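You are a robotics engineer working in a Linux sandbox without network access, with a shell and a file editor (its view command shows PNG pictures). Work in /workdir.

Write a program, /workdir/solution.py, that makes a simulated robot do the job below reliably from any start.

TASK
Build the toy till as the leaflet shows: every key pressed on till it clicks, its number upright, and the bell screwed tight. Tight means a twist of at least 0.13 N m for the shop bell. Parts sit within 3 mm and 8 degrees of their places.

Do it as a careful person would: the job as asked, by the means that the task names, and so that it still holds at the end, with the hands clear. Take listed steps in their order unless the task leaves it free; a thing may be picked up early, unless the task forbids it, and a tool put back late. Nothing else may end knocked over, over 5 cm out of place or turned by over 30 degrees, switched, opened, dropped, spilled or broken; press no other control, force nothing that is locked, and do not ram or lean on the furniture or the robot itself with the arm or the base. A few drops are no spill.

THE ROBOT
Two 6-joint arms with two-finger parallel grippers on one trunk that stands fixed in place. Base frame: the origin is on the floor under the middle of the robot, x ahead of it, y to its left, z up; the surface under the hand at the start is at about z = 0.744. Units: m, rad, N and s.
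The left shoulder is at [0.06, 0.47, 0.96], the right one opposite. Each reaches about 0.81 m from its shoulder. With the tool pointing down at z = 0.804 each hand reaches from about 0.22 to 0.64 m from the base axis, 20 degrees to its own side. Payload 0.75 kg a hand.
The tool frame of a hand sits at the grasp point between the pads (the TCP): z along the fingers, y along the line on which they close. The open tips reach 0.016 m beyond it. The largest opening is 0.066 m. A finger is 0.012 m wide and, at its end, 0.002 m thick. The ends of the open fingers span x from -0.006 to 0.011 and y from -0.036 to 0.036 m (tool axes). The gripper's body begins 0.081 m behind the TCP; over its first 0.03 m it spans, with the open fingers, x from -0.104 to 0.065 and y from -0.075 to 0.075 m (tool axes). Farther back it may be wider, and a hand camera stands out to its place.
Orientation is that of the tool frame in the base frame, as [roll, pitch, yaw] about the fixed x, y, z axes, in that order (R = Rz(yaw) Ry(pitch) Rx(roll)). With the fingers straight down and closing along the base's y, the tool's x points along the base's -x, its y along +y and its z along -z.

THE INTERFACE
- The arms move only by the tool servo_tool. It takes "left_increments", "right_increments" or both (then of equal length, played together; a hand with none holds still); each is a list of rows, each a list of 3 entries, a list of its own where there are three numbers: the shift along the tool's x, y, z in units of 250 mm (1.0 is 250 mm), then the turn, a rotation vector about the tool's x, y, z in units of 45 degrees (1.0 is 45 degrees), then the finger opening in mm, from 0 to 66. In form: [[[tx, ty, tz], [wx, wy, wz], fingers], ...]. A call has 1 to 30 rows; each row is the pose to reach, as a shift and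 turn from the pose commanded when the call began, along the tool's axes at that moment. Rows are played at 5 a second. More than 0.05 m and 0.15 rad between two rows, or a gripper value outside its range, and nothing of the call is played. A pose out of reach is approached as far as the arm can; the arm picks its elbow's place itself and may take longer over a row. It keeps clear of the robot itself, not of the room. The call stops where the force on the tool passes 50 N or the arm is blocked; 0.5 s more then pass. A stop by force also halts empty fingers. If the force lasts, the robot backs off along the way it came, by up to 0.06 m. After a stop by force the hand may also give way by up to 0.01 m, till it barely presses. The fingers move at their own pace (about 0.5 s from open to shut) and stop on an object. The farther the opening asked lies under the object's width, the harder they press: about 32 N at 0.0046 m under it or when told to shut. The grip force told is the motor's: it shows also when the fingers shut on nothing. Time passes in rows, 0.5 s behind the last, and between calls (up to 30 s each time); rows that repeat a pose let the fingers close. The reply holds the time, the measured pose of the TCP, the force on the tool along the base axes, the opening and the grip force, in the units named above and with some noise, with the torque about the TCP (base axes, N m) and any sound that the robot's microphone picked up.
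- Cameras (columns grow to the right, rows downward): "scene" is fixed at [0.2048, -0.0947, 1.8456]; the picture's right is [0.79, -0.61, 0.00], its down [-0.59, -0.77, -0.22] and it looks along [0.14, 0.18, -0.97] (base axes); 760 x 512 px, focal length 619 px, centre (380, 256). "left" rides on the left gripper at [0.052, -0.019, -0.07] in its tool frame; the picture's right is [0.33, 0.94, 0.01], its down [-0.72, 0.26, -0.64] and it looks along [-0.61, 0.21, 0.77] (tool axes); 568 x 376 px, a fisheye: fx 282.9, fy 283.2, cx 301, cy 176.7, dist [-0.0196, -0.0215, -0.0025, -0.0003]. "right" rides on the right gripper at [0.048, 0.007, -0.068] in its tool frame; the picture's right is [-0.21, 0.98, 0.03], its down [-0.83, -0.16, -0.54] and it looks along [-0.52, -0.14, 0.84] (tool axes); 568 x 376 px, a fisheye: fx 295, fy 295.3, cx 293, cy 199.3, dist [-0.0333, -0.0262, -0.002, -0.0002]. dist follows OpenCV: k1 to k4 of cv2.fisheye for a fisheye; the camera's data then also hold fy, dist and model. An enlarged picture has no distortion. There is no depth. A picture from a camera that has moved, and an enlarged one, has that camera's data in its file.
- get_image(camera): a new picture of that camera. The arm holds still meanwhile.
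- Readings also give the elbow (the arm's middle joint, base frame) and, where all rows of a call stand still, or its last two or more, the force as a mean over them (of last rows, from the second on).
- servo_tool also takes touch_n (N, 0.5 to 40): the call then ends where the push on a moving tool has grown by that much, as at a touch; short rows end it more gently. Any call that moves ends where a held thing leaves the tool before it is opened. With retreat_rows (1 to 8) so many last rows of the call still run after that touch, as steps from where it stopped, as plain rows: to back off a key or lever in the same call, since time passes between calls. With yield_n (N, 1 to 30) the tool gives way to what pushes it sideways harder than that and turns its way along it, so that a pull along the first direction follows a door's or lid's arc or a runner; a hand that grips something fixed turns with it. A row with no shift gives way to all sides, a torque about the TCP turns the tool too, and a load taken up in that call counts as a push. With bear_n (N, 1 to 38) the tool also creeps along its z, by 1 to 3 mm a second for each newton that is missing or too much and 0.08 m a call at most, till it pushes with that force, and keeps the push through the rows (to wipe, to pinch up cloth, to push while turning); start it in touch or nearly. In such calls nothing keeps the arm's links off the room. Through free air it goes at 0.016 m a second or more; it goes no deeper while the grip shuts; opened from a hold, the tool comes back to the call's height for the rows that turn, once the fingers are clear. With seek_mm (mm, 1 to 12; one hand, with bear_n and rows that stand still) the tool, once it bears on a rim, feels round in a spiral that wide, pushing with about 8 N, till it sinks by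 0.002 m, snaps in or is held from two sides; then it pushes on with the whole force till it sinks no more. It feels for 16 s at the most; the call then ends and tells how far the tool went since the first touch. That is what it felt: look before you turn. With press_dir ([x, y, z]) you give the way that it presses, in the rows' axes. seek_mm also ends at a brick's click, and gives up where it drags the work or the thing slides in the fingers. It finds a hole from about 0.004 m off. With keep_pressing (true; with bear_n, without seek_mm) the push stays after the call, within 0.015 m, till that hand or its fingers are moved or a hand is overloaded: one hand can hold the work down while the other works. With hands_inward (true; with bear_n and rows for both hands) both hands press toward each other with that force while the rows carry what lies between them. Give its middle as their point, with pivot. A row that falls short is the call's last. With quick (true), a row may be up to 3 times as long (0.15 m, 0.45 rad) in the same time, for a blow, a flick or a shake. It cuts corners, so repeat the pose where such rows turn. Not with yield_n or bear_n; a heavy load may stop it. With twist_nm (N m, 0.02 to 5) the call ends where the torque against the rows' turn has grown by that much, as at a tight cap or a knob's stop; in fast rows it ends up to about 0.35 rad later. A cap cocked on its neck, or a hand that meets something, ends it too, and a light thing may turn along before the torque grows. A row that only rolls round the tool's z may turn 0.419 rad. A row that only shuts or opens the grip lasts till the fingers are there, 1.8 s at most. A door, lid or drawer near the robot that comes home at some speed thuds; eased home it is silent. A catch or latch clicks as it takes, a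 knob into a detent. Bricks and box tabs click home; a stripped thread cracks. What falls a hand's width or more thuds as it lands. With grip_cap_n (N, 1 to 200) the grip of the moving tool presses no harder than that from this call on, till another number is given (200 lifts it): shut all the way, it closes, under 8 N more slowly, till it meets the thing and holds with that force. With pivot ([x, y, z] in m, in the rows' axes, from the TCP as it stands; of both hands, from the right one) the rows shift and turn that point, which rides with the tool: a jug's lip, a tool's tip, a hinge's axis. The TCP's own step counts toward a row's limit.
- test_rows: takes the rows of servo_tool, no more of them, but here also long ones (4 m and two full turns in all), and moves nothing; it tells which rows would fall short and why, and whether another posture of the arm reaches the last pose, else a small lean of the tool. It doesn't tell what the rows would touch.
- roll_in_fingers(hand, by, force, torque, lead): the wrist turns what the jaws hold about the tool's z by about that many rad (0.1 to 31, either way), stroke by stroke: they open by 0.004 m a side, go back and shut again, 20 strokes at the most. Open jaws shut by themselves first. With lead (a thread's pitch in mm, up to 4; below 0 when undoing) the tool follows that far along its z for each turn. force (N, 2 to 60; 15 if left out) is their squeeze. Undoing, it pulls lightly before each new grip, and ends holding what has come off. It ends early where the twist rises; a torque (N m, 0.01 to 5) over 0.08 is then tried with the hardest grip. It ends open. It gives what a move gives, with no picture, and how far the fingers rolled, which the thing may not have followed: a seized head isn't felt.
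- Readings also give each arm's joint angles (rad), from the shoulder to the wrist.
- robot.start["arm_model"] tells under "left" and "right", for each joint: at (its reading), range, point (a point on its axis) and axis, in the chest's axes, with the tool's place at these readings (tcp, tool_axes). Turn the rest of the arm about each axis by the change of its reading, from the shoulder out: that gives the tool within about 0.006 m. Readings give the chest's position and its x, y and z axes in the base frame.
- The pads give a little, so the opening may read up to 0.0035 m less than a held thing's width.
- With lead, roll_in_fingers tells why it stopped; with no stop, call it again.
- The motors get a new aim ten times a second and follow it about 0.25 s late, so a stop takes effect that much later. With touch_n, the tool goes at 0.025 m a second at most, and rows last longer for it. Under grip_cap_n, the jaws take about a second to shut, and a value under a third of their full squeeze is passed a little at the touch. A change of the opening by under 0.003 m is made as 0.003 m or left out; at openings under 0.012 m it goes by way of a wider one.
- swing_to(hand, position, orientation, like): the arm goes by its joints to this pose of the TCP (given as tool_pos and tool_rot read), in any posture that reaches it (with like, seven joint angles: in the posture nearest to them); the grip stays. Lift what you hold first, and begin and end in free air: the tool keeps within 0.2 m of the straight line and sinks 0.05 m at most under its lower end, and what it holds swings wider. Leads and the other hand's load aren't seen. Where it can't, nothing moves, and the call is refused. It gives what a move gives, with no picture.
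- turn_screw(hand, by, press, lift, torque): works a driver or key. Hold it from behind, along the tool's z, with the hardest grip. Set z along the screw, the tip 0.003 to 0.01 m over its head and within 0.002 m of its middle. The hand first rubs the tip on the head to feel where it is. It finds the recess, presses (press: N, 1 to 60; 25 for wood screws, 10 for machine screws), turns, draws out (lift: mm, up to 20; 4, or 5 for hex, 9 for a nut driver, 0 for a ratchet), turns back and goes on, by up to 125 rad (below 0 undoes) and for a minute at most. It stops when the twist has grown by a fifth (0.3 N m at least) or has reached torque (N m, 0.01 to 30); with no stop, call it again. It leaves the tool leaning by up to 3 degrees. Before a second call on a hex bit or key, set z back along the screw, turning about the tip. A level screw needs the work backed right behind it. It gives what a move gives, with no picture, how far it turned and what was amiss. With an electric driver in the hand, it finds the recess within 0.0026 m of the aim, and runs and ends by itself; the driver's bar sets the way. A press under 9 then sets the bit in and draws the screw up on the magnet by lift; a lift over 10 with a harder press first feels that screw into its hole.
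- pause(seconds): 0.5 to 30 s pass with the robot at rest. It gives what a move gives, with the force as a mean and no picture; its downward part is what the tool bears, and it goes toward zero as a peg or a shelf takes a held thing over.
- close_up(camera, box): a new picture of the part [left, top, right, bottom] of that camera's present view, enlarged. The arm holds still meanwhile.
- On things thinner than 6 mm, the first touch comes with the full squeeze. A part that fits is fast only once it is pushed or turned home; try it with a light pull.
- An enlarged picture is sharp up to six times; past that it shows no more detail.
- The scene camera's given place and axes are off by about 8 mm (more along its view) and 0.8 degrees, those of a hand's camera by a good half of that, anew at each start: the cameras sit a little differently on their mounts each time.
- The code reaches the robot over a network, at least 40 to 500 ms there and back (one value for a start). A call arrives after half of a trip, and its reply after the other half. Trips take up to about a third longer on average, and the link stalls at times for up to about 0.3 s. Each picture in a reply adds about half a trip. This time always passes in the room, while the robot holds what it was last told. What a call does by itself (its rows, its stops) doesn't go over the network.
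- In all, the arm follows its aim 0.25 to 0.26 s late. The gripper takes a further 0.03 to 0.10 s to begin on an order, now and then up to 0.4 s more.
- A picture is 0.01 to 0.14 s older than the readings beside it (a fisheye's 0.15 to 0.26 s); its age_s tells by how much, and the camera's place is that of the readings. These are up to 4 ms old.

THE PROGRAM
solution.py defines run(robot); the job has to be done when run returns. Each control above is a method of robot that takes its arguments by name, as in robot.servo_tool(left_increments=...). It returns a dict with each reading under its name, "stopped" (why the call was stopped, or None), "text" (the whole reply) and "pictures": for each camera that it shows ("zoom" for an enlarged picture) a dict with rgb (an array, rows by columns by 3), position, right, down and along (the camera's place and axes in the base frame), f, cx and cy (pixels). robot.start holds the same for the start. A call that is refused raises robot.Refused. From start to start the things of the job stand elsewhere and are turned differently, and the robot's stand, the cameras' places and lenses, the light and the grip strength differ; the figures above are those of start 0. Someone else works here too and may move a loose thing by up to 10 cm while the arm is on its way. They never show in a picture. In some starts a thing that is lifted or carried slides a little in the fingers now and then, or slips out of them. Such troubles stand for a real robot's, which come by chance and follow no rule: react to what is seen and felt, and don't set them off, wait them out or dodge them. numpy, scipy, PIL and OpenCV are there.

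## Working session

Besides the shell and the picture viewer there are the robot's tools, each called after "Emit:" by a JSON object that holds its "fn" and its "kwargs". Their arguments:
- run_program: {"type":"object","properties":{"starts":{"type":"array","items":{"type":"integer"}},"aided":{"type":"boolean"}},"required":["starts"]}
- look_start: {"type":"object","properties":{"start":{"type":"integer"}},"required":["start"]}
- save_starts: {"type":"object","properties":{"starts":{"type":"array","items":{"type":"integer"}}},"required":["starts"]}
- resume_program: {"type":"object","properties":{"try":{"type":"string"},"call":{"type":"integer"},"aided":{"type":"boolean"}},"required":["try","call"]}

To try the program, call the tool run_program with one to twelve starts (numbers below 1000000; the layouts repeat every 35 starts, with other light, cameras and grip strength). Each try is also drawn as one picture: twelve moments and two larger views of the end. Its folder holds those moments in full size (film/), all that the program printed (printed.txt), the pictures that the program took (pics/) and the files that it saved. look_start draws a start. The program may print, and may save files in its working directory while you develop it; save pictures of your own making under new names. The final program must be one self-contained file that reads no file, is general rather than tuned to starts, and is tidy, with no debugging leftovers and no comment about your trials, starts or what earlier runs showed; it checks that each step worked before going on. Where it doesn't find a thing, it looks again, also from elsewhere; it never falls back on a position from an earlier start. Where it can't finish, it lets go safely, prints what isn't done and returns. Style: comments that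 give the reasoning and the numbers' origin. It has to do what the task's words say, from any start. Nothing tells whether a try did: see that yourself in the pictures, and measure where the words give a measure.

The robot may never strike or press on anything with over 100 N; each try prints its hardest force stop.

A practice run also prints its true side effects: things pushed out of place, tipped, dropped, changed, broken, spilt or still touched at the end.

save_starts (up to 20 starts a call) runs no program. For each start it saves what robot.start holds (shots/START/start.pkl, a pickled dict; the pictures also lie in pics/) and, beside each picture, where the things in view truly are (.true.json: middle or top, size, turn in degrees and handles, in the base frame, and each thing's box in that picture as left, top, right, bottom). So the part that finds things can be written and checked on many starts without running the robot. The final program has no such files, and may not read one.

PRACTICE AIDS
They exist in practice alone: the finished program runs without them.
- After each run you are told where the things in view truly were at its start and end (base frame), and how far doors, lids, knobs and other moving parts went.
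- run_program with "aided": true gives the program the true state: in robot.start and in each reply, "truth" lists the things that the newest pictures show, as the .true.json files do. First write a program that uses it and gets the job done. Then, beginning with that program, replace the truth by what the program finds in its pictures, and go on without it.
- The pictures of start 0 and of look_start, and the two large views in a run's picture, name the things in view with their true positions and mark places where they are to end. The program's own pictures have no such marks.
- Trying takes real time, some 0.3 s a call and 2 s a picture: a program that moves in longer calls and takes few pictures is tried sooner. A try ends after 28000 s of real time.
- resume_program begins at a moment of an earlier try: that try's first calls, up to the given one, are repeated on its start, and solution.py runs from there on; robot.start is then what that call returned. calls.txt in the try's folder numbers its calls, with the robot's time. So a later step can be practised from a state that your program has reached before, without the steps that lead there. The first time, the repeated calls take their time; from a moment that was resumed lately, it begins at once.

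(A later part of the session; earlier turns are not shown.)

```bash
cd /workdir; ls runs | tail -20; wc -l src/*.py; cat runs/055_start228/printed.txt; echo ----; cat runs/055_start231/printed.txt
```

```text
051_start224
051_start225
052_start223
053_start223
054_start226
054_start239
054_start240
054_start241
054_start242
054_start243
054_start258
054_start260
055_start227
055_start228
055_start229
055_start230
055_start231
055_start232
055_start233
055_start234
   109 src/a_head.py
    99 src/b_models.py
   127 src/b_parts.py
   195 src/c_vision.py
   106 src/d_kin.py
   214 src/e_arm.py
   310 src/f_find.py
   346 src/g_cell.py
   213 src/h_plan.py
   350 src/i_hand.py
   346 src/j_build.py
  2415 total
the drawer is not seen in its seat
the drawer is not to be found
the drawer is not to be found
the drawer is not to be found
the drawer is not to be found
the drawer is not to be found
Stopped: the drawer is not to be found. Not done: drawer, bell, key 7, key 8, key 9, key 4, key 5, key 6, key 1, key 2, key 3, key 0, key total, brown coin, silver coin, gold coin, roll, post, display
----
bell: tightened with 0.24 N m
no hand can take the brown coin from where it lies
no hand can take the brown coin from where it lies
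no hand can take the brown coin from where it lies
no hand can take the brown coin from where it lies
no hand can take the brown coin from where it lies
Stopped: no hand can take the brown coin from where it lies. Not done: brown coin, silver coin, gold coin, roll, post, display
```

```bash
cd /workdir; cat src/j_build.py
```

```text
# ---------------------------------------------------------------- building

# How far (mm) each part goes from its first touch to where the hand leaves it.
DEPTHS = {**dict.fromkeys(STEMS, 10.2), **dict.fromkeys(SLOTS, 11.5), "drawer": 49.3, "bell": 7.6, "roll": 25, "post": 13, "display": 15.5}
# Aims (mm along and across the pads) for one attempt after another. Most seats guide a part in from 1.7 mm off, and
# how it sits is least sure along the pads. A round coin finds its own way along its slot, but has only 1 mm across it.
AIMS = [(0, 0), (0, 0), (2, 0), (-2, 0), (0, 1.5), (0, -1.5), (4, 0), (-4, 0)]
COIN_AIMS = [(0, across) for across in (0, 1, -1, 2, -2, 0.5, -0.5, 1.5, -1.5, 3, -3)]
PUSH_FITS = (*STEMS, "post", "display")
PRESSES = (10, 18, 27, 36)                           # N; push fits need up to 32
HOME = 1.6 * MM                                      # a part that stands out less is in place: about half of the 3 mm allowed
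WOUND = -2.7                                         # a stroke on the bell turns the wrist from here to the opposite angle
TIGHT = 0.13                                         # N m, the twist asked for
DOME = lathed("brown", [(17.3 * np.cos(a), 5.5 + 9.3 * np.sin(a)) for a in np.linspace(0, 1.4, 6)])


class Builder(Handler):
    """The leaflet's steps."""

    @property
    def mishaps(self):
        """What can end a step: a failed check, a refused move, or a picture that leaves a fit nothing to work on."""
        return Trouble, self.robot.Refused, ValueError, cv2.error

    def way_out(self, part):
        return self.till.pose[:3, :3] @ (-Y if part.name == "drawer" else Z)

    def standing_out(self, arm):
        """How far the held part is out of its seat."""
        return (arm.tool @ arm.held - self.seat_of(arm.part))[:3, 3] @ self.way_out(arm.part)

    def entered(self, arm):
        """Whether the held part is far enough in to stay: half way; or, as the roll's forks are open, all but 5 mm."""
        return self.standing_out(arm) < (5 if arm.part.name == "roll" else DEPTHS[arm.part.name] / 2) * MM * self.scale

    def seat_tool(self, arm, out=0.0):
        """The tool's pose with the held part so far out of its seat."""
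        return shifted(self.tool_for(arm, self.seat_of(arm.part), True), out * self.way_out(arm.part))

    def line_up(self, arm, depth, offset):
        """Brings the held part to 3 mm over its seat, measuring both with the one camera."""
        self.see_till(arm)
        self.see_held(arm)
        arm.check(arm.line(shifted(self.seat_tool(arm, depth + 3.5 * MM), offset), 0.05))
        self.see_till(arm, 2 * MM)
        self.steer(arm, shifted(self.seat_tool(arm, depth + 3 * MM), offset), 0.9 * MM, Z, 4)

    def slide_in(self, arm, force):
        """Moves the held part into its seat and presses with this force. Tells how far it still stands out."""
        arm.check(arm.line(self.seat_tool(arm), 0.02, push=-force * Z))
        note("slide_in", arm.part.name, force, inv(self.seat_of(arm.part)) @ arm.tool @ arm.held)
        return self.standing_out(arm)

    def feed_drawer(self, arm):
        """Feeds the held drawer in as one does by hand, since its play (1 mm to each side, 2.5 mm overhead) is finer than the arm's aim.

        One corner goes in first, well inside the opening and sinking till it is on the sill. That corner is laid
        against its wall, and the drawer swings straight about it. Where it catches, the camera sees the light till go along.
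        """
        drawer, depth = arm.part, DEPTHS["drawer"] * self.scale
        side = 1 if arm.near(self.seat_tool(arm))[5] > 0 else -1          # the way in which the wrist has room
        corner = np.array([75 * side, 56, 0]) * MM * self.scale

        def tool(aside, inward, up, yaw):
            R = Rz(side * yaw * DEG)
            return self.seat_of(drawer) @ pose(corner - R @ corner + np.array([side * aside, inward - depth, up]) * MM, R) @ inv(arm.held)

        def goes(speed, *stops):
            """Moves by these stops (mm and degrees), and tells how far in the first and the other corner then are."""
            for stop in stops:
                arm.check(arm.line(tool(*stop), speed, learn=False))
            self.see_till(arm, 0.012)
            self.see_held(arm)
            note("feed", inv(self.seat_of(drawer)) @ arm.tool @ arm.held)
            corners = corner * [[1, 1, 1], [-1, 1, 1]]
            return (apply(inv(self.seat_of(drawer)) @ arm.tool @ arm.held, corners) - corners)[:, 1] / MM + depth

        if not drawer.tried and not self.see_held(arm):
            raise Trouble("the drawer sits askew in the fingers")
        self.travel(arm, tool(-4, -20, 3, 5))
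        goes(0.03)
        for up in (2.5, 4, 0.5, 2.5):
            goes(0.03, (-4, -4, up, 5))
            self.steer(arm, tool(-4, -3, up, 5), 1.5 * MM, self.way_out(drawer))
            if (goes(0.005, (-4, 3, up, 5), (-4, 8, -3, 5))[0] > 3 and goes(0.012, (4, 7, 0, 5), (4, 10, 0, 0))[1] > 3
                    and goes(0.025, (0, 30, 0, 0))[0] > 18 and goes(0.025, (0, depth, 0, 0))[0] > depth / 2):
                return
            goes(0.04, (0, -6, 1, 2))
            if norm((self.till.pose - self.site)[:2, 3]) > 0.04:          # pushed any farther, the till may shove other things
                break
        raise Trouble("the drawer doesn't go into the till")

    def enter(self, arm):
        """Lowers the held part into its seat. Where it meets the rim, aims again, at last a little to each side."""
        part = arm.part
        depth = DEPTHS[part.name] * MM * self.scale
        self.travel(arm, self.seat_tool(arm, depth + 0.022))
        for along, across in COIN_AIMS if part.name in SLOTS else AIMS:
            self.line_up(arm, depth, (along * np.cross(Z, arm.tool[:3, 1]) + across * arm.tool[:3, 1]) * MM)
            if depth / 2 < self.slide_in(arm, 2) < depth - 2 * MM:
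                self.slide_in(arm, 8)
            if self.entered(arm):
                return
            arm.check(arm.line(raised(arm.tool, depth + 0.015 - self.standing_out(arm)), 0.05))
        raise Trouble(f"the {part} doesn't go into its seat")

    def place(self, part):
        """Takes a part to its seat, presses it in if it is a push fit, and lets go."""
        if part.name in ("drawer", "bell") and np.any(np.abs(step_to(self.site, self.till.pose)) > [0.025] * 3 + [0.2] * 3):
            self.bring_till()                        # it has been pushed off its site, and its stems are still free
        if self.astray(part) and part.name not in SLOTS:           # how it leans isn't sure; on the table it rights itself
            self.fetch(part, park=True)
        arm = self.fetch(part)
        checkpoint(self, "held " + part.name)
        arm.heard = ""
        (self.feed_drawer if part.name == "drawer" else self.enter)(arm)
        for force in PRESSES if part.name in PUSH_FITS else ():
            if "snap" in arm.heard or (self.slide_in(arm, force) < MM and part.name not in STEMS):
                break
        # A key that hasn't clicked may have slid up in the fingers instead of down its stem.
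        if part.name in STEMS and "snap" not in arm.heard and not (self.see_held(arm) and abs(self.standing_out(arm)) < 4 * MM):
            raise Trouble(f"the {part} is not on its stem")
        part.on = self.till
        self.let_go(arm, self.seat_of(part), 3 * MM)
        part.clicked = "snap" in arm.heard           # a key that the fingers held askew clicks only as they open

    def proud(self, arm, part):
        """How far a part on the till stands out of its place, the one way in which its seat leaves it free; infinite if it isn't seen."""
        self.see_till(arm)
        place, way = self.till.pose @ part.place, self.way_out(part)
        pic = arm.look_at(apply(part.pose, part.middle), part.radius + 0.02)
        solids, others, outs = part.solids, self.hiding(pic, [part]), (0, 3, 6, 10)
        if part.name == "bell":                      # its skirt mirrors the deck, so only the dome shows
            solids, outs = [DOME.resized(self.scale)], (0, 2, 4, 6, 8)
        if part.name == "drawer":                    # and of the shut drawer, only the knob
            solids, outs = part.solids[3:4], range(0, 90, 4)
        tilt = 0.003 if part.name in STEMS else 0.02
        spread = 4 * MM * np.abs(way @ place[:3, :3]) + 0.3 * MM + X * 1.5 * MM * (part.name in ("roll", "drawer"))
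        fit = max((fit_shape(pic, solids, inv(pic.pose) @ shifted(place, out * MM * way), belief([*spread, tilt, tilt, 0.03]),
                             0.7 * MM, others, 0.3 * MM) for out in outs), key=lambda f: f.share)
        note("proud", part.name, fit.share, inv(place) @ pic.pose @ fit.T)
        if fit.share < 0.7 or part.name in STEMS and norm((pic.pose @ fit.T - place)[:2, 3]) > 2 * MM:
            return np.inf
        part.pose = pic.pose @ fit.T
        return (part.pose - place)[:3, 3] @ way

    def measure(self, part):
        """proud, from where the hand is or else from other sides; a doubtful case gets a second view."""
        outs = [self.proud(self.arms[self.busy], part)]
        for spin, side in ((0, 0), (70, 20), (-70, -20), (150, 0)):
            point = apply(part.pose, part.middle - Y * 0.06 * (part.name == "drawer"))
            arm = self.nearest_arm(point)
            if np.isfinite(outs).sum() < 1 + (HOME < min(outs) < 5 * HOME) and self.view_from(arm, point, 0.22, spin * DEG, side * DEG, 20 * DEG):
                outs.append(self.proud(arm, part))
        if np.isfinite(min(outs)) or part.clicked:   # where the camera fails, the click has to do
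            return np.nan_to_num(min(outs), posinf=0)
        part.lose()
        raise Trouble(f"the {part} is not seen in its seat")

    def poke(self, part, point, poses):
        """The arm, and its tool's pose in the part's frame, that best has shut fingertips at a point of the part."""
        turned = [Rx(a * DEG) @ Ry(b * DEG) @ Rz(c * 90 * DEG) @ DOWN for a in range(-24, 33, 8) for b in range(-24, 25, 8) for c in range(4)]
        tools = np.array([pose(np.array(point) * MM * self.scale - R @ FINGERTIP, R) for R in turned])
        costs = np.array([self.holds(arm, part, np.array(poses), self.obstacles(part), True, (tools, np.full(len(tools), -LEEWAY)))[0].sum(0)
                          for arm in self.arms.values()])
        k, best = np.unravel_index(costs.argmin(), costs.shape)
        note("poke", HANDS[k], costs.min(), tools[best])
        if np.isinf(costs.min()):
            raise Trouble(f"no hand reaches the {part}")
        arm = self.arms[HANDS[k]]
        return arm, inv(poses[0]) @ self.holds(arm, part, poses[0][None], [], True, (tools[best][None], np.zeros(1)))[1][0, 0]

    def push_home(self, part, force):
        """Pushes with shut fingertips: on the drawer's knob till the till itself gives way by some mm; else on the part's top."""
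        drawer = part.name == "drawer"
        point = (0, -82, 12) if drawer else (0, 0, part.points[:, 2].max() / MM / self.scale)
        arm, tool = self.poke(part, point, [part.pose, self.till.pose @ part.place])
        before = 0.012 * self.way_out(part)
        arm.opening, arm.heard = OPEN, ""
        self.travel(arm, shifted(part.pose @ tool, before + 0.04 * Z))
        self.see_till(arm)
        arm.grip(0)
        arm.check(arm.line(shifted(part.pose @ tool, before), 0.06))
        home = self.till.pose @ part.place @ tool
        if drawer:
            arm.check(arm.line(shifted(home, -0.4 * before), 0.03, learn=False))
        else:
            arm.check(arm.line(home, 0.02, push=-force * Z))
        arm.check(arm.line(shifted(arm.tool, before), 0.05))
        part.clicked |= "snap" in arm.heard
        arm.rise(HOVER)
        arm.grip(OPEN)

    @staticmethod
    def bear(arm, force):
        """Presses down with about this force from where the tool is; with 0, rests there. The wrist keeps its twist."""
        beyond = arm.beyond(-force * Z)
        aim = arm.q + arm.lead(arm.q, np.clip(beyond / 0.002, -1, 1)) + beyond
        arm.check(arm.play([np.r_[aim[:5], arm.aim[5]]] * 2))

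    @staticmethod
    def twist(arm, by, step, **options):
        """Rolls the wrist clockwise, so much a row. Tells why it was stopped, if it was, and the twist then read."""
        stopped = arm.play([arm.aim + np.eye(6)[5] * angle for angle in np.r_[np.arange(step, by, step), by, by]], **options)
        return stopped, arm.reply[arm.hand + "_wrist_torque"][2]

    def stroke(self, arm, idle):
        """Turns the gripped bell through the wrist's range, noting the idle twists. Tells whether it met its seat."""
        self.bear(arm, 4)
        for _ in range(6):
            stopped, twist = self.twist(arm, -WOUND / 3, 0.1, twist_nm=0.12)
            if stopped or twist > np.median(idle) + 0.12 or arm.gap < arm.span - 2.5 * MM:
                return True
            idle.append(twist)
        return False

    def tighten(self, arm, idle):
        """Twists the seated bell on by small steps, bearing down so that the till's feet hold. Tells the twist reached.

        At 20 N m a rad, a step adds 0.1 N m at the most. A reading is good to 0.04 N m, so the twist is taken
        well past the one asked for; where the pads slip before that, many readings are averaged.
        """
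        self.bear(arm, 6)
        twists = [0.0] * 3
        while np.mean(twists[-4:]) < TIGHT + 0.07:
            if len(twists) > 100 or arm.gap < arm.span - 2.5 * MM:
                return np.mean(twists[-20:])
            twists.append(self.twist(arm, 0.005, 0.005)[1] - idle)
            note("tighten", [twists[-1] + idle], idle)
        return np.mean(twists[-4:])

    def screw_bell(self, bell):
        """Screws the bell down, stroke by stroke. The twist read while it runs freely is the wrist's own friction."""
        self.measure(bell)
        costs, tools = zip(*[self.holds(arm, bell, self.seat_of(bell)[None], [], True) for arm in self.arms.values()])
        k, _, best = np.unravel_index(np.argmin(costs), np.shape(costs))
        if np.isinf(np.min(costs)):
            raise Trouble("no hand reaches the bell")
        arm, grasp, idle = self.arms[HANDS[k]], inv(self.seat_of(bell)) @ tools[k][0, best], [0.1]

        def wound_back(height):
            upright = levelled(self.till.pose @ bell.place, (self.till.pose @ bell.place)[2, 3] + height)
            return arm.chain.fk(np.r_[arm.near(upright @ grasp)[:5], WOUND])

        arm.opening = bell.widths[0] + 0.014
        self.travel(arm, wound_back(0.03))
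        for _ in range(12):                          # the thread has four turns, which take five strokes
            height = self.proud(arm, bell)
            if np.isinf(height):
                raise Trouble("the bell is not seen on its stud")
            arm.check(arm.line(wound_back(height), 0.05))
            self.steer(arm, wound_back(height), 0.8 * MM)
            arm.check(arm.grip(0, 2))
            arm.span = bell.widths[0] - 2 * MM       # the pads give that much; a smaller gap means that they are slipping off
            twist = self.stroke(arm, idle) and self.tighten(arm, np.median(idle))
            self.bear(arm, 0)
            arm.grip(bell.widths[0] + 0.014, 2)
            if twist > TIGHT + 0.015:
                arm.rise(HOVER)
                if self.measure(bell) > HOME:
                    raise Trouble("the bell binds before it is down")
                bell.clicked = True
                return print(f"bell: tightened with {twist:.2f} N m")
            if not arm.aim_known:
                arm.rise(0.03)
                self.travel(arm, wound_back(0.03))
            arm.check(arm.follow([[np.r_[arm.angles[:5], WOUND]]]))
        raise Trouble("the bell doesn't get tight")

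    def fit(self, part):
        """One step of the leaflet, from whatever state an earlier attempt has left."""
        if part.on is not self.till:
            self.place(part)
        if part.name == "bell" and not part.clicked:
            self.screw_bell(part)
        home = HOME * (2 if part.name in (*SLOTS, "roll") else 1)         # these have play, which makes them seem higher
        for force in (*PRESSES[1:], None):
            out = self.measure(part)
            # A key's click tells more than the camera. Once a part has been pushed as hard as any needs,
            # a click that wasn't heard or 1 mm of error in the measure doesn't count.
            if (part.clicked if part.name in STEMS else out < home) or not force and out < home + MM * (part.name not in STEMS):
                part.pose = self.till.pose @ part.place if part.name in PUSH_FITS else part.pose
                return
            if force:
                self.push_home(part, force if part.name in PUSH_FITS else 3)
        raise Trouble(f"the {part} stands out of its place")

    def inspect(self, part):
        point = apply(part.pose, part.middle - Y * 0.06 * (part.name == "drawer"))
        self.view_from(self.nearest_arm(point), point, 0.22, 0, 0, 20 * DEG)
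        self.fit(part)

    def persist(self, step, *arguments):
        """Does a step; after a trouble, sorts things out and tries again, unless the troubles keep coming."""
        troubles = []
        while True:
            try:
                if troubles:
                    self.recover()
                return step(*arguments)
            except self.mishaps as trouble:
                note("TROUBLE", trouble, "" if isinstance(trouble, Trouble) else _tb.format_exc())
                troubles.append(str(trouble))
                if troubles.count(troubles[-1]) == 6 or len(troubles) == 14:
                    raise
                print(trouble)

    def build(self):
        self.measure_up()
        self.persist(self.survey)
        self.persist(self.bring_till)
        for part in self.pieces:
            checkpoint(self, "before " + part.name)
            self.persist(self.fit, part)
            part.done = True
        checkpoint(self, "built")
        for part in self.pieces:                     # what has no catch may have been knocked since it went in
            if not part.clicked:
                part.done = False
                self.persist(self.inspect, part)
                part.done = True

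    def retire(self):
        """Lays down what is still held, and folds both arms away."""
        for arm in sorted(self.arms.values(), key=lambda a: a.hand != self.busy):
            try:
                if arm.part:
                    self.recover()
                if arm.hand == self.busy:
                    arm.grip(max(arm.opening, arm.gap + LEEWAY))
                    self.travel(arm, arm.chain.fk(REST))
            except self.mishaps as trouble:
                print(trouble)


def run(robot):
    builder = Builder(robot)
    try:
        builder.build()
        print("The till is built.")
    except builder.mishaps as trouble:
        print(f"Stopped: {trouble}. Not done:", ", ".join(str(part) for part in builder.pieces if not part.done) or "all of it")
    finally:
        builder.retire()
```

```bash
cd /workdir; cat src/g_cell.py src/h_plan.py
```

```text
# ---------------------------------------------------------------- the work cell

def lookout(arm, target, distance, lean, spin, side=0.0):
    """The tool's pose that shows a point just beside the fingertips, from so far away.

    lean tips the fingers away from the shoulder, side tips them sideways, spin turns the wrist.
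    """
    away = target - arm.chain.shoulder
    R = Rz(np.arctan2(away[1], away[0])) @ Ry(-lean) @ Rx(side) @ Rz(spin) @ DOWN
    camera = arm.chain.mount[:3, 3]
    return pose(target - R @ (camera + distance * unit([-0.25, -2 * camera[1], 1])), R)


CELL, CORNER, GRID = 2 * MM, np.array([-0.1, -0.9]), (550, 900)      # the map of the table: a cell's size, origin, cells
LOOKOUTS = [(x, y) for k, y in enumerate((0.53, 0.32, 0.11)) for x in (0.29, 0.47, 0.65)[::(-1) ** k]]
ROBOT = [block(None, 560, 1300, 0, 832, 0, -100)] + [block(None, 190, 190, 0, 1030, 60, 50, y) for y in (-470, 470)]


def cells_of(points):
    index = np.clip(np.rint((points[..., :2] - CORNER) / CELL).astype(int), 0, np.array(GRID) - 1)
    return index[..., 0], index[..., 1]


def disc(radius):
    return cv2.getStructuringElement(cv2.MORPH_ELLIPSE, (2 * round(radius / CELL) + 1,) * 2)


def stamp(grid, points, value):
    """Fills the cells under the convex hull of the points."""
    cv2.fillConvexPoly(grid, cv2.convexHull(np.int32(np.stack(cells_of(points)[::-1], -1))), float(value))
    return grid


class Cell:
    """What is known of the table, the till and the parts, and the means to look at them."""

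    def __init__(self, robot):
        self.robot = robot
        self.arms = {hand: Arm(robot, hand) for hand in HANDS}
        self.arms["left"].other, self.arms["right"].other = self.arms["right"], self.arms["left"]
        self.table, self.scale = 0.744, 1.0          # the task's rough height, until measured
        self.parts, self.busy = {}, None
        self.floor = self.clutter = None             # maps: where there is table; how high other things stand
        self.towers = None                           # the same for the carton and the leaflet alone, with a margin

    @property
    def till(self):
        return self.parts["till"]

    @property
    def pieces(self):
        return list(self.parts.values())[2:]

    @property
    def loose(self):
        """The pieces that have been found and are not yet on the till."""
        return [part for part in self.pieces if part.pose is not None and part.on is not self.till]

    def put(self, carrier, T):
        """Notes a new pose of a thing, and of what rides on it."""
        for part in self.pieces:
            if part.on is carrier:
                part.pose = T @ inv(carrier.pose) @ part.pose
        carrier.pose = T

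    def astray(self, part):
        """Whether a part lies loose on the till, where it may lean on a stem."""
        return part.on is None and apply(part.pose, part.points)[:, 2].min() > self.table + 0.03

    def bodies(self, but=(), seen_from=np.eye(4)):
        return [(p.solids, inv(seen_from) @ p.pose) for p in self.parts.values() if p.pose is not None and p not in but]

    def hiding(self, pic, but):
        return pic.fingers + self.bodies(but, pic.pose)

    def heights(self, but=()):
        """The map of the highest known thing over each cell. A top keeps the slope it is seen with: a degree is 4 mm across the till."""
        grid = np.full(GRID, self.table, np.float32)
        for solids, T in self.bodies(but) + [(ROBOT, np.eye(4))]:
            up = T[:3, 2] if T[2, 2] > 0.99 else Z
            for points in (apply(T, solid.points) for solid in solids):
                j, i = cv2.findNonZero(stamp(np.zeros(GRID, np.uint8), points, 1)).reshape(-1, 2).T
                grid[i, j] = np.maximum(grid[i, j], (np.max(points @ up) - (CORNER + np.c_[i, j] * CELL) @ up[:2]) / up[2])
        return grid

    def travel(self, arm, target, speed=0.3):
        """Takes the tool, with what it holds, to a pose: by the lowest arch that clears everything."""
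        if self.busy not in (None, arm.hand):
            other = self.arms[self.busy]
            self.travel(other, other.chain.fk(REST))
        self.busy = arm.hand
        if not arm.aim_known:
            arm.swing(arm.near(raised(arm.tool, 0.01)))
        points = np.vstack([arm.hull(arm.gap)] + ([apply(arm.held, edge_points(arm.part.solids[:1]))] if arm.part else []))
        heights = cv2.dilate(np.max([self.heights([arm.part]), self.clutter, self.towers], 0), disc(8 * MM))
        ends, best = (arm.tool, target), (np.inf, None)
        for rise in np.arange(0, 0.27, 0.03):
            top = min(T[2, 3] for T in ends) + rise
            stops = [arm.angles] + [arm.near(raised(T, max(0, top - T[2, 3]))) for T in ends] + [arm.near(target)]
            path = np.vstack([np.linspace(a, b, 2 + int(np.abs(a - b).max() / 0.04)) for a, b in zip(stops, stops[1:])])
            clouds = np.array([apply(arm.chain.fk(q), points) for q in path])
            dips = np.maximum(heights[cells_of(clouds)] + 15 * MM - clouds[..., 2], 0).sum(1)
            # Near its two ends the tool may be as close to things as it is at these.
            near_end = np.min([norm(clouds[..., :2] - clouds[k, :, :2]).max(1) for k in (0, -1)], 0) < 6 * MM
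            best = min(best, (np.max(dips * ~near_end) + 0.01 * rise, stops), key=lambda b: b[0])
            if best[0] <= 0.01 * rise:
                break
        arm.check(arm.follow([[stop] for stop in best[1][1:]], speed))

    def view_from(self, arm, point, distance, spin=0.0, side=0.0, lean=-10 * DEG):
        """Takes an empty hand to where it sees the point, leaning no more than its reach needs."""
        views = np.array([lookout(arm, point, distance, lean + more * DEG, spin, side) for more in range(0, 70, 4)])
        clouds = np.array([apply(T, arm.hull(OPEN)) for T in views])
        heights = cv2.dilate(np.max([self.heights(), self.clutter, self.towers], 0), disc(0.015))
        ok = arm.chain.ik_many(views, 0.01)[1] & np.all(clouds[..., 2] > heights[cells_of(clouds)] + 0.02, 1)
        if ok.any():
            arm.opening = OPEN
            self.travel(arm, views[ok][0])
        return ok.any()

    def nearest_arm(self, point):
        return min(self.arms.values(), key=lambda arm: norm(point - arm.chain.shoulder) - 0.1 * (arm.hand == self.busy))

    def built(self, pic):
        """The solids of the till and of the parts on it, in the till's frame.

        The drawer's front, and any side seen so aslant that it mirrors the table, would give false edges; they are masked.
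        """
        camera = (inv(self.till.pose) @ pic.pose)[:3, 3]
        masks = [mask.resized(self.scale) for mask in SIDES
                 if mask is SIDES[0] or 0 < (camera - mask.middle * self.scale)[:2] @ unit(mask.middle[:2]) < 0.4 * camera[2]]
        return self.till.solids + masks + [solid.moved(inv(self.till.pose) @ part.pose, part.name in STEMS)
                                           for part in self.pieces if part.on is self.till for solid in part.solids]

    def find_till_again(self):
        """Looks for the till from above, wherever about its last place it may now stand."""
        till = self.till
        for spin, arm in itertools.product((0, 60 * DEG), sorted(self.arms.values(), key=lambda a: a.hand != self.busy)):
            if self.view_from(arm, till.pose[:3, 3], 0.38, spin):
                pic = arm.look_at(till.pose[:3, 3], 0.27)
                T, share = settle(pic, self.built(pic), till.pose, pic.fingers, 0.012)
                if share < 0.8:
                    fit = find_till(pic, self.table, self.built(pic))
                    if fit.share > share:
                        T, share = settle(pic, self.built(pic), levelled(pic.pose @ fit.T, self.table), pic.fingers, 8 * MM)
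                note("find_till_again", share, T)
                if share > 0.7:
                    return self.put(till, T)
        raise Trouble("the till is not to be seen")

    def examine(self, arm, spot, level, length, candidates, fallen):
        """Takes a close picture of a spot, and notes a candidate that is seen there better than it was before."""
        if candidates[0].colour == "brown" and self.clutter[cells_of(spot)] > self.table + MM:
            return                                   # a wooden stand has a coin's colour, and edges enough
        pic = arm.look_at(spot, 1.6 * max(part.radius for part in candidates) + 0.015)
        unsure = [p for p in self.parts.values() if p.score < SURE or p.on in candidates]
        others = self.hiding(pic, unsure)
        score, T, part = identify(pic, spot, length, level, candidates, others, fallen, level > self.table)
        note("identify", spot, length, part.name, score)
        if part.name == "rack":                      # the rack counts as found when its coins are
            for coin, share, P in coins_in_rack(pic, self.parts, T, others) if score > 0.85 else ():
                if share > coin.score and coin.on is not self.till:
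                    coin.pose, coin.score, coin.on, part.pose = P, share, part, T
            part.score = min(self.parts[name].score for name in SLOTS)
        elif score >= SURE or score > part.score and not any(overlap(apply(T, 0.8 * part.points), apply(P, solids[0].points))
                                                             for solids, P in self.bodies(unsure + [self.till] * int(level > self.table))):
            part.pose, part.score, part.on = T, score, None

    def look_round(self, arm, point, wanted, fallen=False):
        """Takes a wide picture, and a closer one of each patch in it that may be a wanted part."""
        view = Overview(arm.look_at(point, 0.18), self.table)
        for colour in ("yellow", "blue", "green", "wood", "brown", "grey", "chrome"):
            open_ = [part for part in wanted if part.score < SURE]
            for pixel, length in list(view.patches(colour, self.bodies(open_, view.pic.pose))):
                candidates = [part for part in open_ if part.colour == colour and part.score < SURE
                              and (1.2 if colour == "wood" else 0.4) * part.radius < length < 2 * part.radius + 0.025]
                if candidates:
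                    self.examine(arm, on_level(view.pic, pixel, self.table + 0.015), self.table, length, candidates, fallen)
        return view

    def comb(self, arm, view, part):
        """Tries the part's outline on everything unexplained on the table, and on all of its colour that has fallen on the till."""
        pic, others = view.pic, self.hiding(view.pic, [part])
        deck = apply(self.till.pose, np.mgrid[-96:97:16, -72:73:16, DECK + 4:DECK + 5].reshape(3, -1).T * MM * self.scale)
        alike = np.isin(view.tints, TINTS[part.colour]) & ~view.covered(self.hiding(pic, [part, self.till, self.parts["drawer"]]), 2)
        places = [(pixel, self.table) for pixel in view.unexplained(others)]
        places += [(pic.pixels(apply(inv(pic.pose), spot + 8 * MM * Z)), spot[2]) for spot in deck[view.shows(alike, deck + 8 * MM * Z)]]
        fits = [(*locate(pic, part, pixel, 0.015, level, part.rests, others, level > self.table), level) for pixel, level in places]
        for T, share, level in sorted(fits, key=lambda f: -f[1])[:4]:
            if share > 0.6 and part.score < SURE:
                self.examine(arm, apply(T, part.middle), level, 2 * part.radius, [part], True)

    def find(self, part, near=None):
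        """Looks for a part: from several sides about a point, or about a doubtful sighting; else all over the table."""
        part.lose()
        wanted = [part]
        if part.name in SLOTS:
            wanted.append(self.parts["rack"])
            wanted[1].score = 0.0

        def look(point, *stance):
            arm = self.nearest_arm(point)
            if part.score < SURE and self.view_from(arm, point, *stance):
                view = self.look_round(arm, point, wanted, True)
                if part.score < LIKELY and part.name != "drawer":        # its colour can't be missed
                    self.comb(arm, view, part)

        def circle_round(point):
            for distance, spin, side, lean in ((0.34, 0, 0, -10), (0.24, 70, 20, 10), (0.24, -70, -20, 10), (0.24, 150, 0, -15)):
                look(point if part.score < LIKELY else part.pose[:3, 3], distance, spin * DEG, side * DEG, lean * DEG)

        points = [np.array([x, y * side, self.table]) for side in (1, -1) for x, y in LOOKOUTS]
        if near is not None:
            points.sort(key=lambda point: norm(point - near))
            circle_round(np.r_[near[:2], self.table])
        for point in points:
            best = part.score
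            if best < LIKELY:
                look(point, 0.3, 40 * DEG)
                if part.score > best:
                    circle_round(part.pose[:3, 3])
        note("find", part.name, part.score, part.pose)
        if part.pose is None:
            raise Trouble(f"the {part} is not to be found")

    def survey(self):
        """Looks over the whole table for the parts, for bare table, and for what else stands there."""
        self.clutter = self.towers = np.full(GRID, self.table + 0.12, np.float32)
        views = []
        for arm in self.arms.values():
            for x, y in LOOKOUTS:
                point = np.array([x, y * np.sign(arm.chain.shoulder[1]), self.table])
                if self.view_from(arm, point, 0.38):
                    views.append(self.look_round(arm, point, [p for p in self.parts.values() if p.name not in SLOTS]))
                    views[-1].pic.forget()
        self.find_till_again()
        self.map_table(views)
        checkpoint(self, "surveyed")
        for part in self.pieces:
            if part.score < SURE:
                self.find(part, None if part.pose is None else part.pose[:3, 3])
        self.map_table(views)

    def map_table(self, views):
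        """Table is where any view shows it. Wood, card and paper stand where none does, as high as no view sees past."""
        shape = np.array(GRID) // 2
        ground = np.c_[CORNER + (np.indices(shape).reshape(2, -1).T + 0.25) * 2 * CELL, np.full(shape.prod(), self.table)]
        bare = np.any([view.shows(view.bare, ground) for view in views], 0)
        known = [view.covered(self.bodies((), view.pic.pose), 3) & ~view.hidden for view in views]
        stuff = ~bare & np.any([view.shows(view.stuff & ~mask, ground) for view, mask in zip(views, known)], 0)
        tops = np.full(stuff.sum(), 0.2)
        for level in (0.16, 0.12, 0.09, 0.07, 0.055, 0.04, 0.03, 0.02, 0.01):
            points = ground[stuff] + [0, 0, level]
            for view, mask in zip(views, known):
                tops[view.shows(view.bare | (mask & (level > 0.05)), points)] = level
        clutter = np.zeros(len(ground), np.float32)
        clutter[stuff] = tops
        clutter = cv2.morphologyEx(clutter.reshape(shape), cv2.MORPH_OPEN, np.ones((3, 3)))
        labels = cv2.connectedComponents(np.uint8(clutter > 0))[1]
< truncated lines 262-351 >
REGRASP = 2.5                                        # the cost of setting a part down and taking it anew
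DRAWN = 64 * MM                                      # the drawer stands out this far when the hand lets go of it
RUN_UP = 78 * MM                                     # and so much farther, a little askew, when the hand begins to feed it in
THREAD = 5 * MM                                      # the bell stands this high before it is screwed
STOPOVERS = [(0.27, 0)] + [(x, side * y) for side in (1, -1) for x, y in ((0.27, 0.13), (0.38, 0.16), (0.36, 0.32), (0.42, 0.5))]


def askew(tools):
    """Each tool pose turned and leant about its fingertips; the closing fingers then bring the part into line."""
    tips = tools[:, :3, 3] + tools[:, :3, :3] @ FINGERTIP
    for yaw, lean in itertools.product((0, -20 * DEG, 20 * DEG), np.array([0, -3, 3, -12, 12, -22, 22]) * DEG):
        leant = tools.copy()
        leant[:, :3, :3] = Rz(yaw) @ Rotation.from_rotvec(np.cross(Z, tools[:, :3, 1]) * lean).as_matrix() @ tools[:, :3, :3]
        leant[:, :3, 3] = tips - leant[:, :3, :3] @ FINGERTIP + Z * abs(lean) * 0.015
        yield leant, 15 * yaw ** 2 + 25 * lean ** 2


class Planner(Cell):
    """Chooses hands, grasps and places by their costs. Hands always come and go straight up and down."""

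    def __init__(self, robot):
        super().__init__(robot)
        self.site, self.route = None, []             # where the till is built, and its poses on the way there

    def obstacles(self, part, price=np.inf):
        """Maps of heights, each with what it costs to dip into it: known things, the clutter, the towers, and their nearness."""
        known = self.heights([part] + self.pieces * (part is self.till))         # no piece is left in the till's way
        clutter = self.clutter.copy()
        if part.pose is not None:                    # right beside a part, the views can't tell how high things are
            stamp(clutter, part.pose[:3, 3] + circle(part.radius + 0.02, 0), self.table)
        return [(cv2.dilate(known, disc(2 * MM)), price), (cv2.dilate(known, disc(6 * MM)), 0.4), (clutter, 4.0),
                (self.towers, 4.0), (cv2.dilate(self.towers, disc(0.016)), 1.0)]

    @staticmethod
    def crowding(arm, tools, openings, obstacles):
        """The cost of what the hand would touch, or nearly, at each of these poses."""
        cost = np.zeros(len(tools))
        for opening in np.unique(openings):
            some, hull = openings == opening, arm.hull(min(opening, OPEN))
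            clouds = np.float32(hull @ tools[some, :3, :3].transpose(0, 2, 1) + tools[some, None, :3, 3])
            low, cells = clouds[..., 2] - np.interp(hull[:, 2], [-0.03, 0.01], [4 * MM, -MM]), cells_of(clouds)
            cost[some] = sum(np.where(np.any(low < heights[cells], 1), price, 0) for heights, price in obstacles)
        return cost

    def holds(self, arm, part, poses, obstacles, seating=False, grasps=None, loosely=False):
        """The cost of each grasp, and the tool's pose for it, with the part at each of these poses (all the same way up)."""
        spare = -MM if grasps else MM if loosely else 6 * MM            # a plan leaves room for the part to sit a little otherwise
        grasps, widths = grasps or (part.grasps, part.widths)
        local = (part.twins[:, None] @ grasps).reshape(-1, 4, 4)
        up = poses[0, 2, :3] @ local[:, :3, :3]
        tilt = np.arccos(np.clip(-up[:, 2], -1, 1))
        # The bell is turned by the wrist, so there the tool must be upright. Elsewhere a tilt only makes aiming harder.
        usable = np.flatnonzero((tilt < (3 if seating and part.name == "bell" else 55) * DEG) & (np.abs(up[:, 1]) < 0.3))
        if seating and part.name == "drawer":        # the camera must face the till without leaning on it, and see it between wide fingers
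            usable = usable[(local[usable, 1, 0] < -0.5) & (local[usable, 1, 2] > -0.3) & (widths[usable % len(grasps)] == widths.max())]
        if part.name in SLOTS and (seating or part.pose is None or abs(part.pose[2, 1]) < 0.5):      # only a flat coin goes by its rim
            usable = usable[widths[usable % len(grasps)] == widths.min()]
        which = usable % len(grasps)
        bias = (tilt[usable] / ((24 if seating else 45) * DEG)) ** 2 + 20 * up[usable, 1] ** 2
        if seating:                                  # the camera sees more of the till when it looks inward
            on_till = part.place @ local[usable]
            bias += 0.4 + 3 * np.sum(on_till[:, :2, 0] * on_till[:, :2, 3], 1)
        plain = (poses[:, None] @ local[usable]).reshape(-1, 4, 4)
        slot = (np.arange(len(poses))[:, None] * len(grasps) + which).ravel()
        openings = np.tile(widths[which], len(poses)) + LEEWAY * (1 if seating else 4 if loosely else 2)
        best, best_tools = np.full(len(poses) * len(grasps), np.inf), np.zeros((len(poses) * len(grasps), 4, 4))
        for tools, extra in askew(plain) if loosely and len(plain) else [(plain, 0)]:
            cost = arm.strain(tools, spare) * (1 + seating) + np.tile(bias, len(poses)) + extra
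            ok = np.flatnonzero(np.isfinite(cost))
            cost[ok] += self.crowding(arm, tools[ok], openings[ok], obstacles)
            cost += sum(2.0 * (tools[:, :3, 0] @ T[:3, 0] > 0.85) * (norm((tools - T)[:, :2, 3]) < 0.05) for T in part.tried)
            if arm.part is part:                     # a hand that is nearly there had better not turn to a twin pose
                cost += (norm((tools - arm.tool)[:, :3, 3]) < 0.06) * (1 - tools[:, :3, 0] @ arm.tool[:3, 0])
            better = np.flatnonzero(cost < best[slot])
            better = better[np.argsort(-cost[better])]
            best[slot[better]], best_tools[slot[better]] = cost[better], tools[better]
        return best.reshape(len(poses), -1), best_tools.reshape(len(poses), -1, 4, 4)

    def stations(self, part):
        """A part's first and last pose, in the till's frame, as the hand seats it. The drawer and the bell have a way to go from there."""
        ways = {"drawer": [-Y * (DRAWN + RUN_UP), -Y * DRAWN], "bell": [Z * THREAD]}.get(part.name, [0])
        return np.array([shifted(part.place, way * self.scale) for way in ways])

    def seat_of(self, part):
        return self.till.pose @ self.stations(part)[-1]

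    def footprint(self, site, margin=0.0, part=None):
        """The corners of the table that a part must leave to the till; till the drawer is in, with room for that and a finger in front."""
        drawer = self.parts["drawer"]
        front = -100 if drawer.on or part is drawer else -225
        return apply(site, ring(220 * self.scale + 2 * margin / MM, (82 - front) * self.scale + 2 * margin / MM, 0, 0,
                                0, (82 + front) / 2 * self.scale) * MM)

    def swept(self):
        """Points round the ground that the till passes over on the way to its site, with 1 cm to spare."""
        return np.vstack([apply(T, self.till.points * 1.1) for T in self.route])

    def room_for(self, part):
        """The map of how far it is to the nearest thing, to the table's edge, and to the ground that the till needs."""
        free = stamp(np.uint8(self.floor & (self.heights([part]) < self.table + MM)), self.swept(), 0)
        return cv2.distanceTransform(stamp(free, self.footprint(self.site, 0, part), 0), cv2.DIST_L2, 5) * CELL

    def lying(self, part, R):
        """Poses on free table, in twelve yaws, of the part turned by R: where it is, and on the roomiest spot near each handy point."""
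        room, edges = self.room_for(part), edge_points(part.solids[:4])
        places = CORNER + np.argwhere(room[::4, ::4] > 0) * 4 * CELL
        spare = room[cells_of(places)] - norm((part.points @ R.T)[:, :2]).max()
        merit = np.minimum(spare, 0.045) + 2 * np.minimum(spare, 0.015)
        spots = [places[np.argmax(merit - 0.3 * norm(places - near))] for near in STOPOVERS]
        spots += [] if part.pose is None else [part.pose[:2, 3]]
        poses = [pose([*spot, self.table - (part.points @ R[2]).min()], Rz(yaw) @ R)
                 for spot in np.unique(spots, axis=0) for yaw in np.arange(12) * 30 * DEG]
        return np.array([T for T in poses if room[cells_of(apply(T, edges))].min() > 0.014])

    def stopovers(self, part, obstacles):
        """Poses on free table, upright and, for a part that isn't, on its sides too; and each arm's holds on them."""
        ways = [] if part.name in SLOTS else [np.eye(3)]
        if abs(part.pose[2, 1]) > 0.5 if part.name in SLOTS else part.pose[2, 2] < 0.9:
            ways += [(rest @ S)[:3, :3] for rest, _ in part.rests[1:] for S in part.lookalikes]
        ways = [ways[k] for k in np.unique(np.round([R[2] for R in ways], 3) + 0.0, axis=0, return_index=True)[1]]
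        groups = [poses for poses in (self.lying(part, R) for R in ways) if len(poses)]
        costs = [np.vstack([np.zeros((0, len(part.grasps)))] + [self.holds(arm, part, poses, obstacles)[0] for poses in groups])
                 for arm in self.arms.values()]
        return [T for poses in groups for T in poses], np.array(costs)

    def picks(self, part, obstacles):
        """For each arm and grasp, the cost of taking the part from where it lies, and the tool's pose."""
        for loosely in (False, True):
            costs, tools = zip(*[self.holds(arm, part, part.pose[None], obstacles, loosely=loosely) for arm in self.arms.values()])
            if np.isfinite(costs).any():
                break
        return np.vstack(costs), np.vstack(tools)

    def movable(self, part):
        """Whether a part can be got out of the way. A coin is better left in its rack."""
        return part.pose is not None and part.name not in SLOTS and np.isfinite(self.picks(part, self.obstacles(part))[0]).any()

    def shielded(self, part, sites):
        """For each site, whether the till there (9 cm high with its parts, and with 1 cm to spare) bars every good grasp of a part."""
        costs, tools = self.picks(part, [(self.towers, 4.0)])
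        barred, half = np.ones(len(sites), bool), self.till.points[:, :2].max(0) + 0.01
        for k, grasp in np.argwhere(costs < costs.min() + 2):
            hull = apply(tools[k, grasp], self.arms[HANDS[k]].hull(part.widths[grasp] + 2 * LEEWAY))
            low = (hull[hull[:, 2] < self.table + 0.09, :2] - sites[barred, None, :2, 3]) @ sites[barred, :2, :2]
            barred[barred] = np.all(np.abs(low) < half, 2).any(1)
        return barred

    def plan(self, part, park=False):
        """The first leg of the part's cheapest way to its seat: arm, grip's width, tool's pose, and the stopover if any."""
        arms, obstacles = list(self.arms.values()), self.obstacles(part)
        seats = (self.site if park else self.till.pose) @ self.stations(part)
        onward = direct = np.array([self.holds(arm, part, seats, [] if park else obstacles, True)[0].max(0) for arm in arms])
        if park:
            onward, direct = onward.clip(0, 20), np.full_like(onward, np.inf)
        (pick, tools), stopover = self.picks(part, obstacles), None
        if np.min(pick + direct) > pick.min() + onward.min() + REGRASP:
            poses, costs = self.stopovers(part, obstacles)
            for _ in range(4 * bool(poses)):         # each round allows one more stopover on the way
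                via = costs + np.min(costs + onward[:, None], (0, 2))[:, None] + REGRASP
                onward = np.minimum(direct, via.min(1))
                k, grasp = np.unravel_index(np.argmin(pick + onward), pick.shape)
                stopover = poses[via[k, :, grasp].argmin()] if onward[k, grasp] < direct[k, grasp] else None
                if park:
                    break
        total = pick + (direct if stopover is None else onward)
        k, grasp = np.unravel_index(total.argmin(), pick.shape)
        note("plan", part.name, arms[k].hand, pick[k, grasp], total.min(), tools[k, grasp], stopover)
        if np.isinf(total.min()):
            raise Trouble(f"no hand can take the {part} from where it lies")
        return arms[k], part.widths[grasp], tools[k, grasp], stopover

    def sites(self):
        """Places for building the till, best first: on free table, and with every seat in reach of an upright hand."""
        poses = np.array([pose([x, y, self.table], Rz(yaw)) for x in np.arange(0.30, 0.53, 0.02)
                          for y in np.arange(-0.2, 0.21, 0.02) for yaw in np.arange(24) * 15 * DEG])
        shoulders = np.array([arm.chain.shoulder[:2] for arm in self.arms.values()])[:, None]
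        low, high = (f(self.footprint(np.eye(4), 0.012), 0) for f in (np.min, np.max))
        ground = np.array(list(itertools.product(*np.linspace(low[:2], high[:2], 20).T, [0], [1])))
        cells = cells_of(ground @ poses.transpose(0, 2, 1))
        # The till itself must stand on the table; the drawer in front of it had better be over the table too.
        blocked = np.maximum(self.heights([self.till, *self.pieces]), self.clutter) > self.table + MM
        cost = np.sum(2.0 * blocked[cells] + ~self.floor[cells] * np.where(ground[:, 1] > -0.09, 1, 0.05), 1)
        for part in self.pieces:
            hand_at = part.place[:, 3] - [0, 0.17 * (part.name == "drawer"), 0, 0]
            # An upright tool reaches 0.59 m from the shoulder, a tilted one 0.7 m.
            costs = (np.maximum(norm((poses @ hand_at)[:, :2] - shoulders) - 0.54, 0) / 0.07) ** 2
            costs += (np.maximum(0.27 - (poses @ hand_at)[:, 0], 0) / 0.03) ** 2              # near the robot's own plate
            if part.name in ("bell", "drawer"):
                costs *= 30 if part.name == "bell" else 3
            if part.pose is not None:
                away = norm(part.pose[:2, 3] - shoulders)
                costs += (away > max(0.66, away.min())) * (30 if part.name in SLOTS else 2 * REGRASP)
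                at = np.einsum("nji,nj->ni", poses[:, :2, :2], part.pose[:2, 3] - poses[:, :2, 3])
                in_the_way = norm(at - at.clip(low[:2], high[:2])) < part.radius
                cost += in_the_way * (100 if not self.movable(part) else 0.8 if part.name in STEMS else 1.6)
            cost += costs.min(0)
        cost += 0.3 * np.abs(wrap(np.arctan2(poses[:, 1, 0], poses[:, 0, 0]) - yaw_of(self.till.pose)))
        best = np.argsort(cost)[:600]
        poses, cost = poses[best], cost[best]
        for part in (self.parts[name] for name in ("drawer", *SLOTS)):          # there is nowhere to stand these for the other hand
            seats = [self.holds(arm, part, poses @ self.stations(part)[0], [], part.name == "drawer")[0].min(1) for arm in self.arms.values()]
            cost += np.min(seats + self.picks(part, [])[0].min(1)[:, None], 0).clip(0, 30)
        for part in self.loose:
            if not self.movable(part):
                cost += 10 * self.shielded(part, poses)
        note("site", poses[cost.argmin()], cost.min())
        best = np.argsort(cost)[:150]
        return poses[best], cost[best]
```

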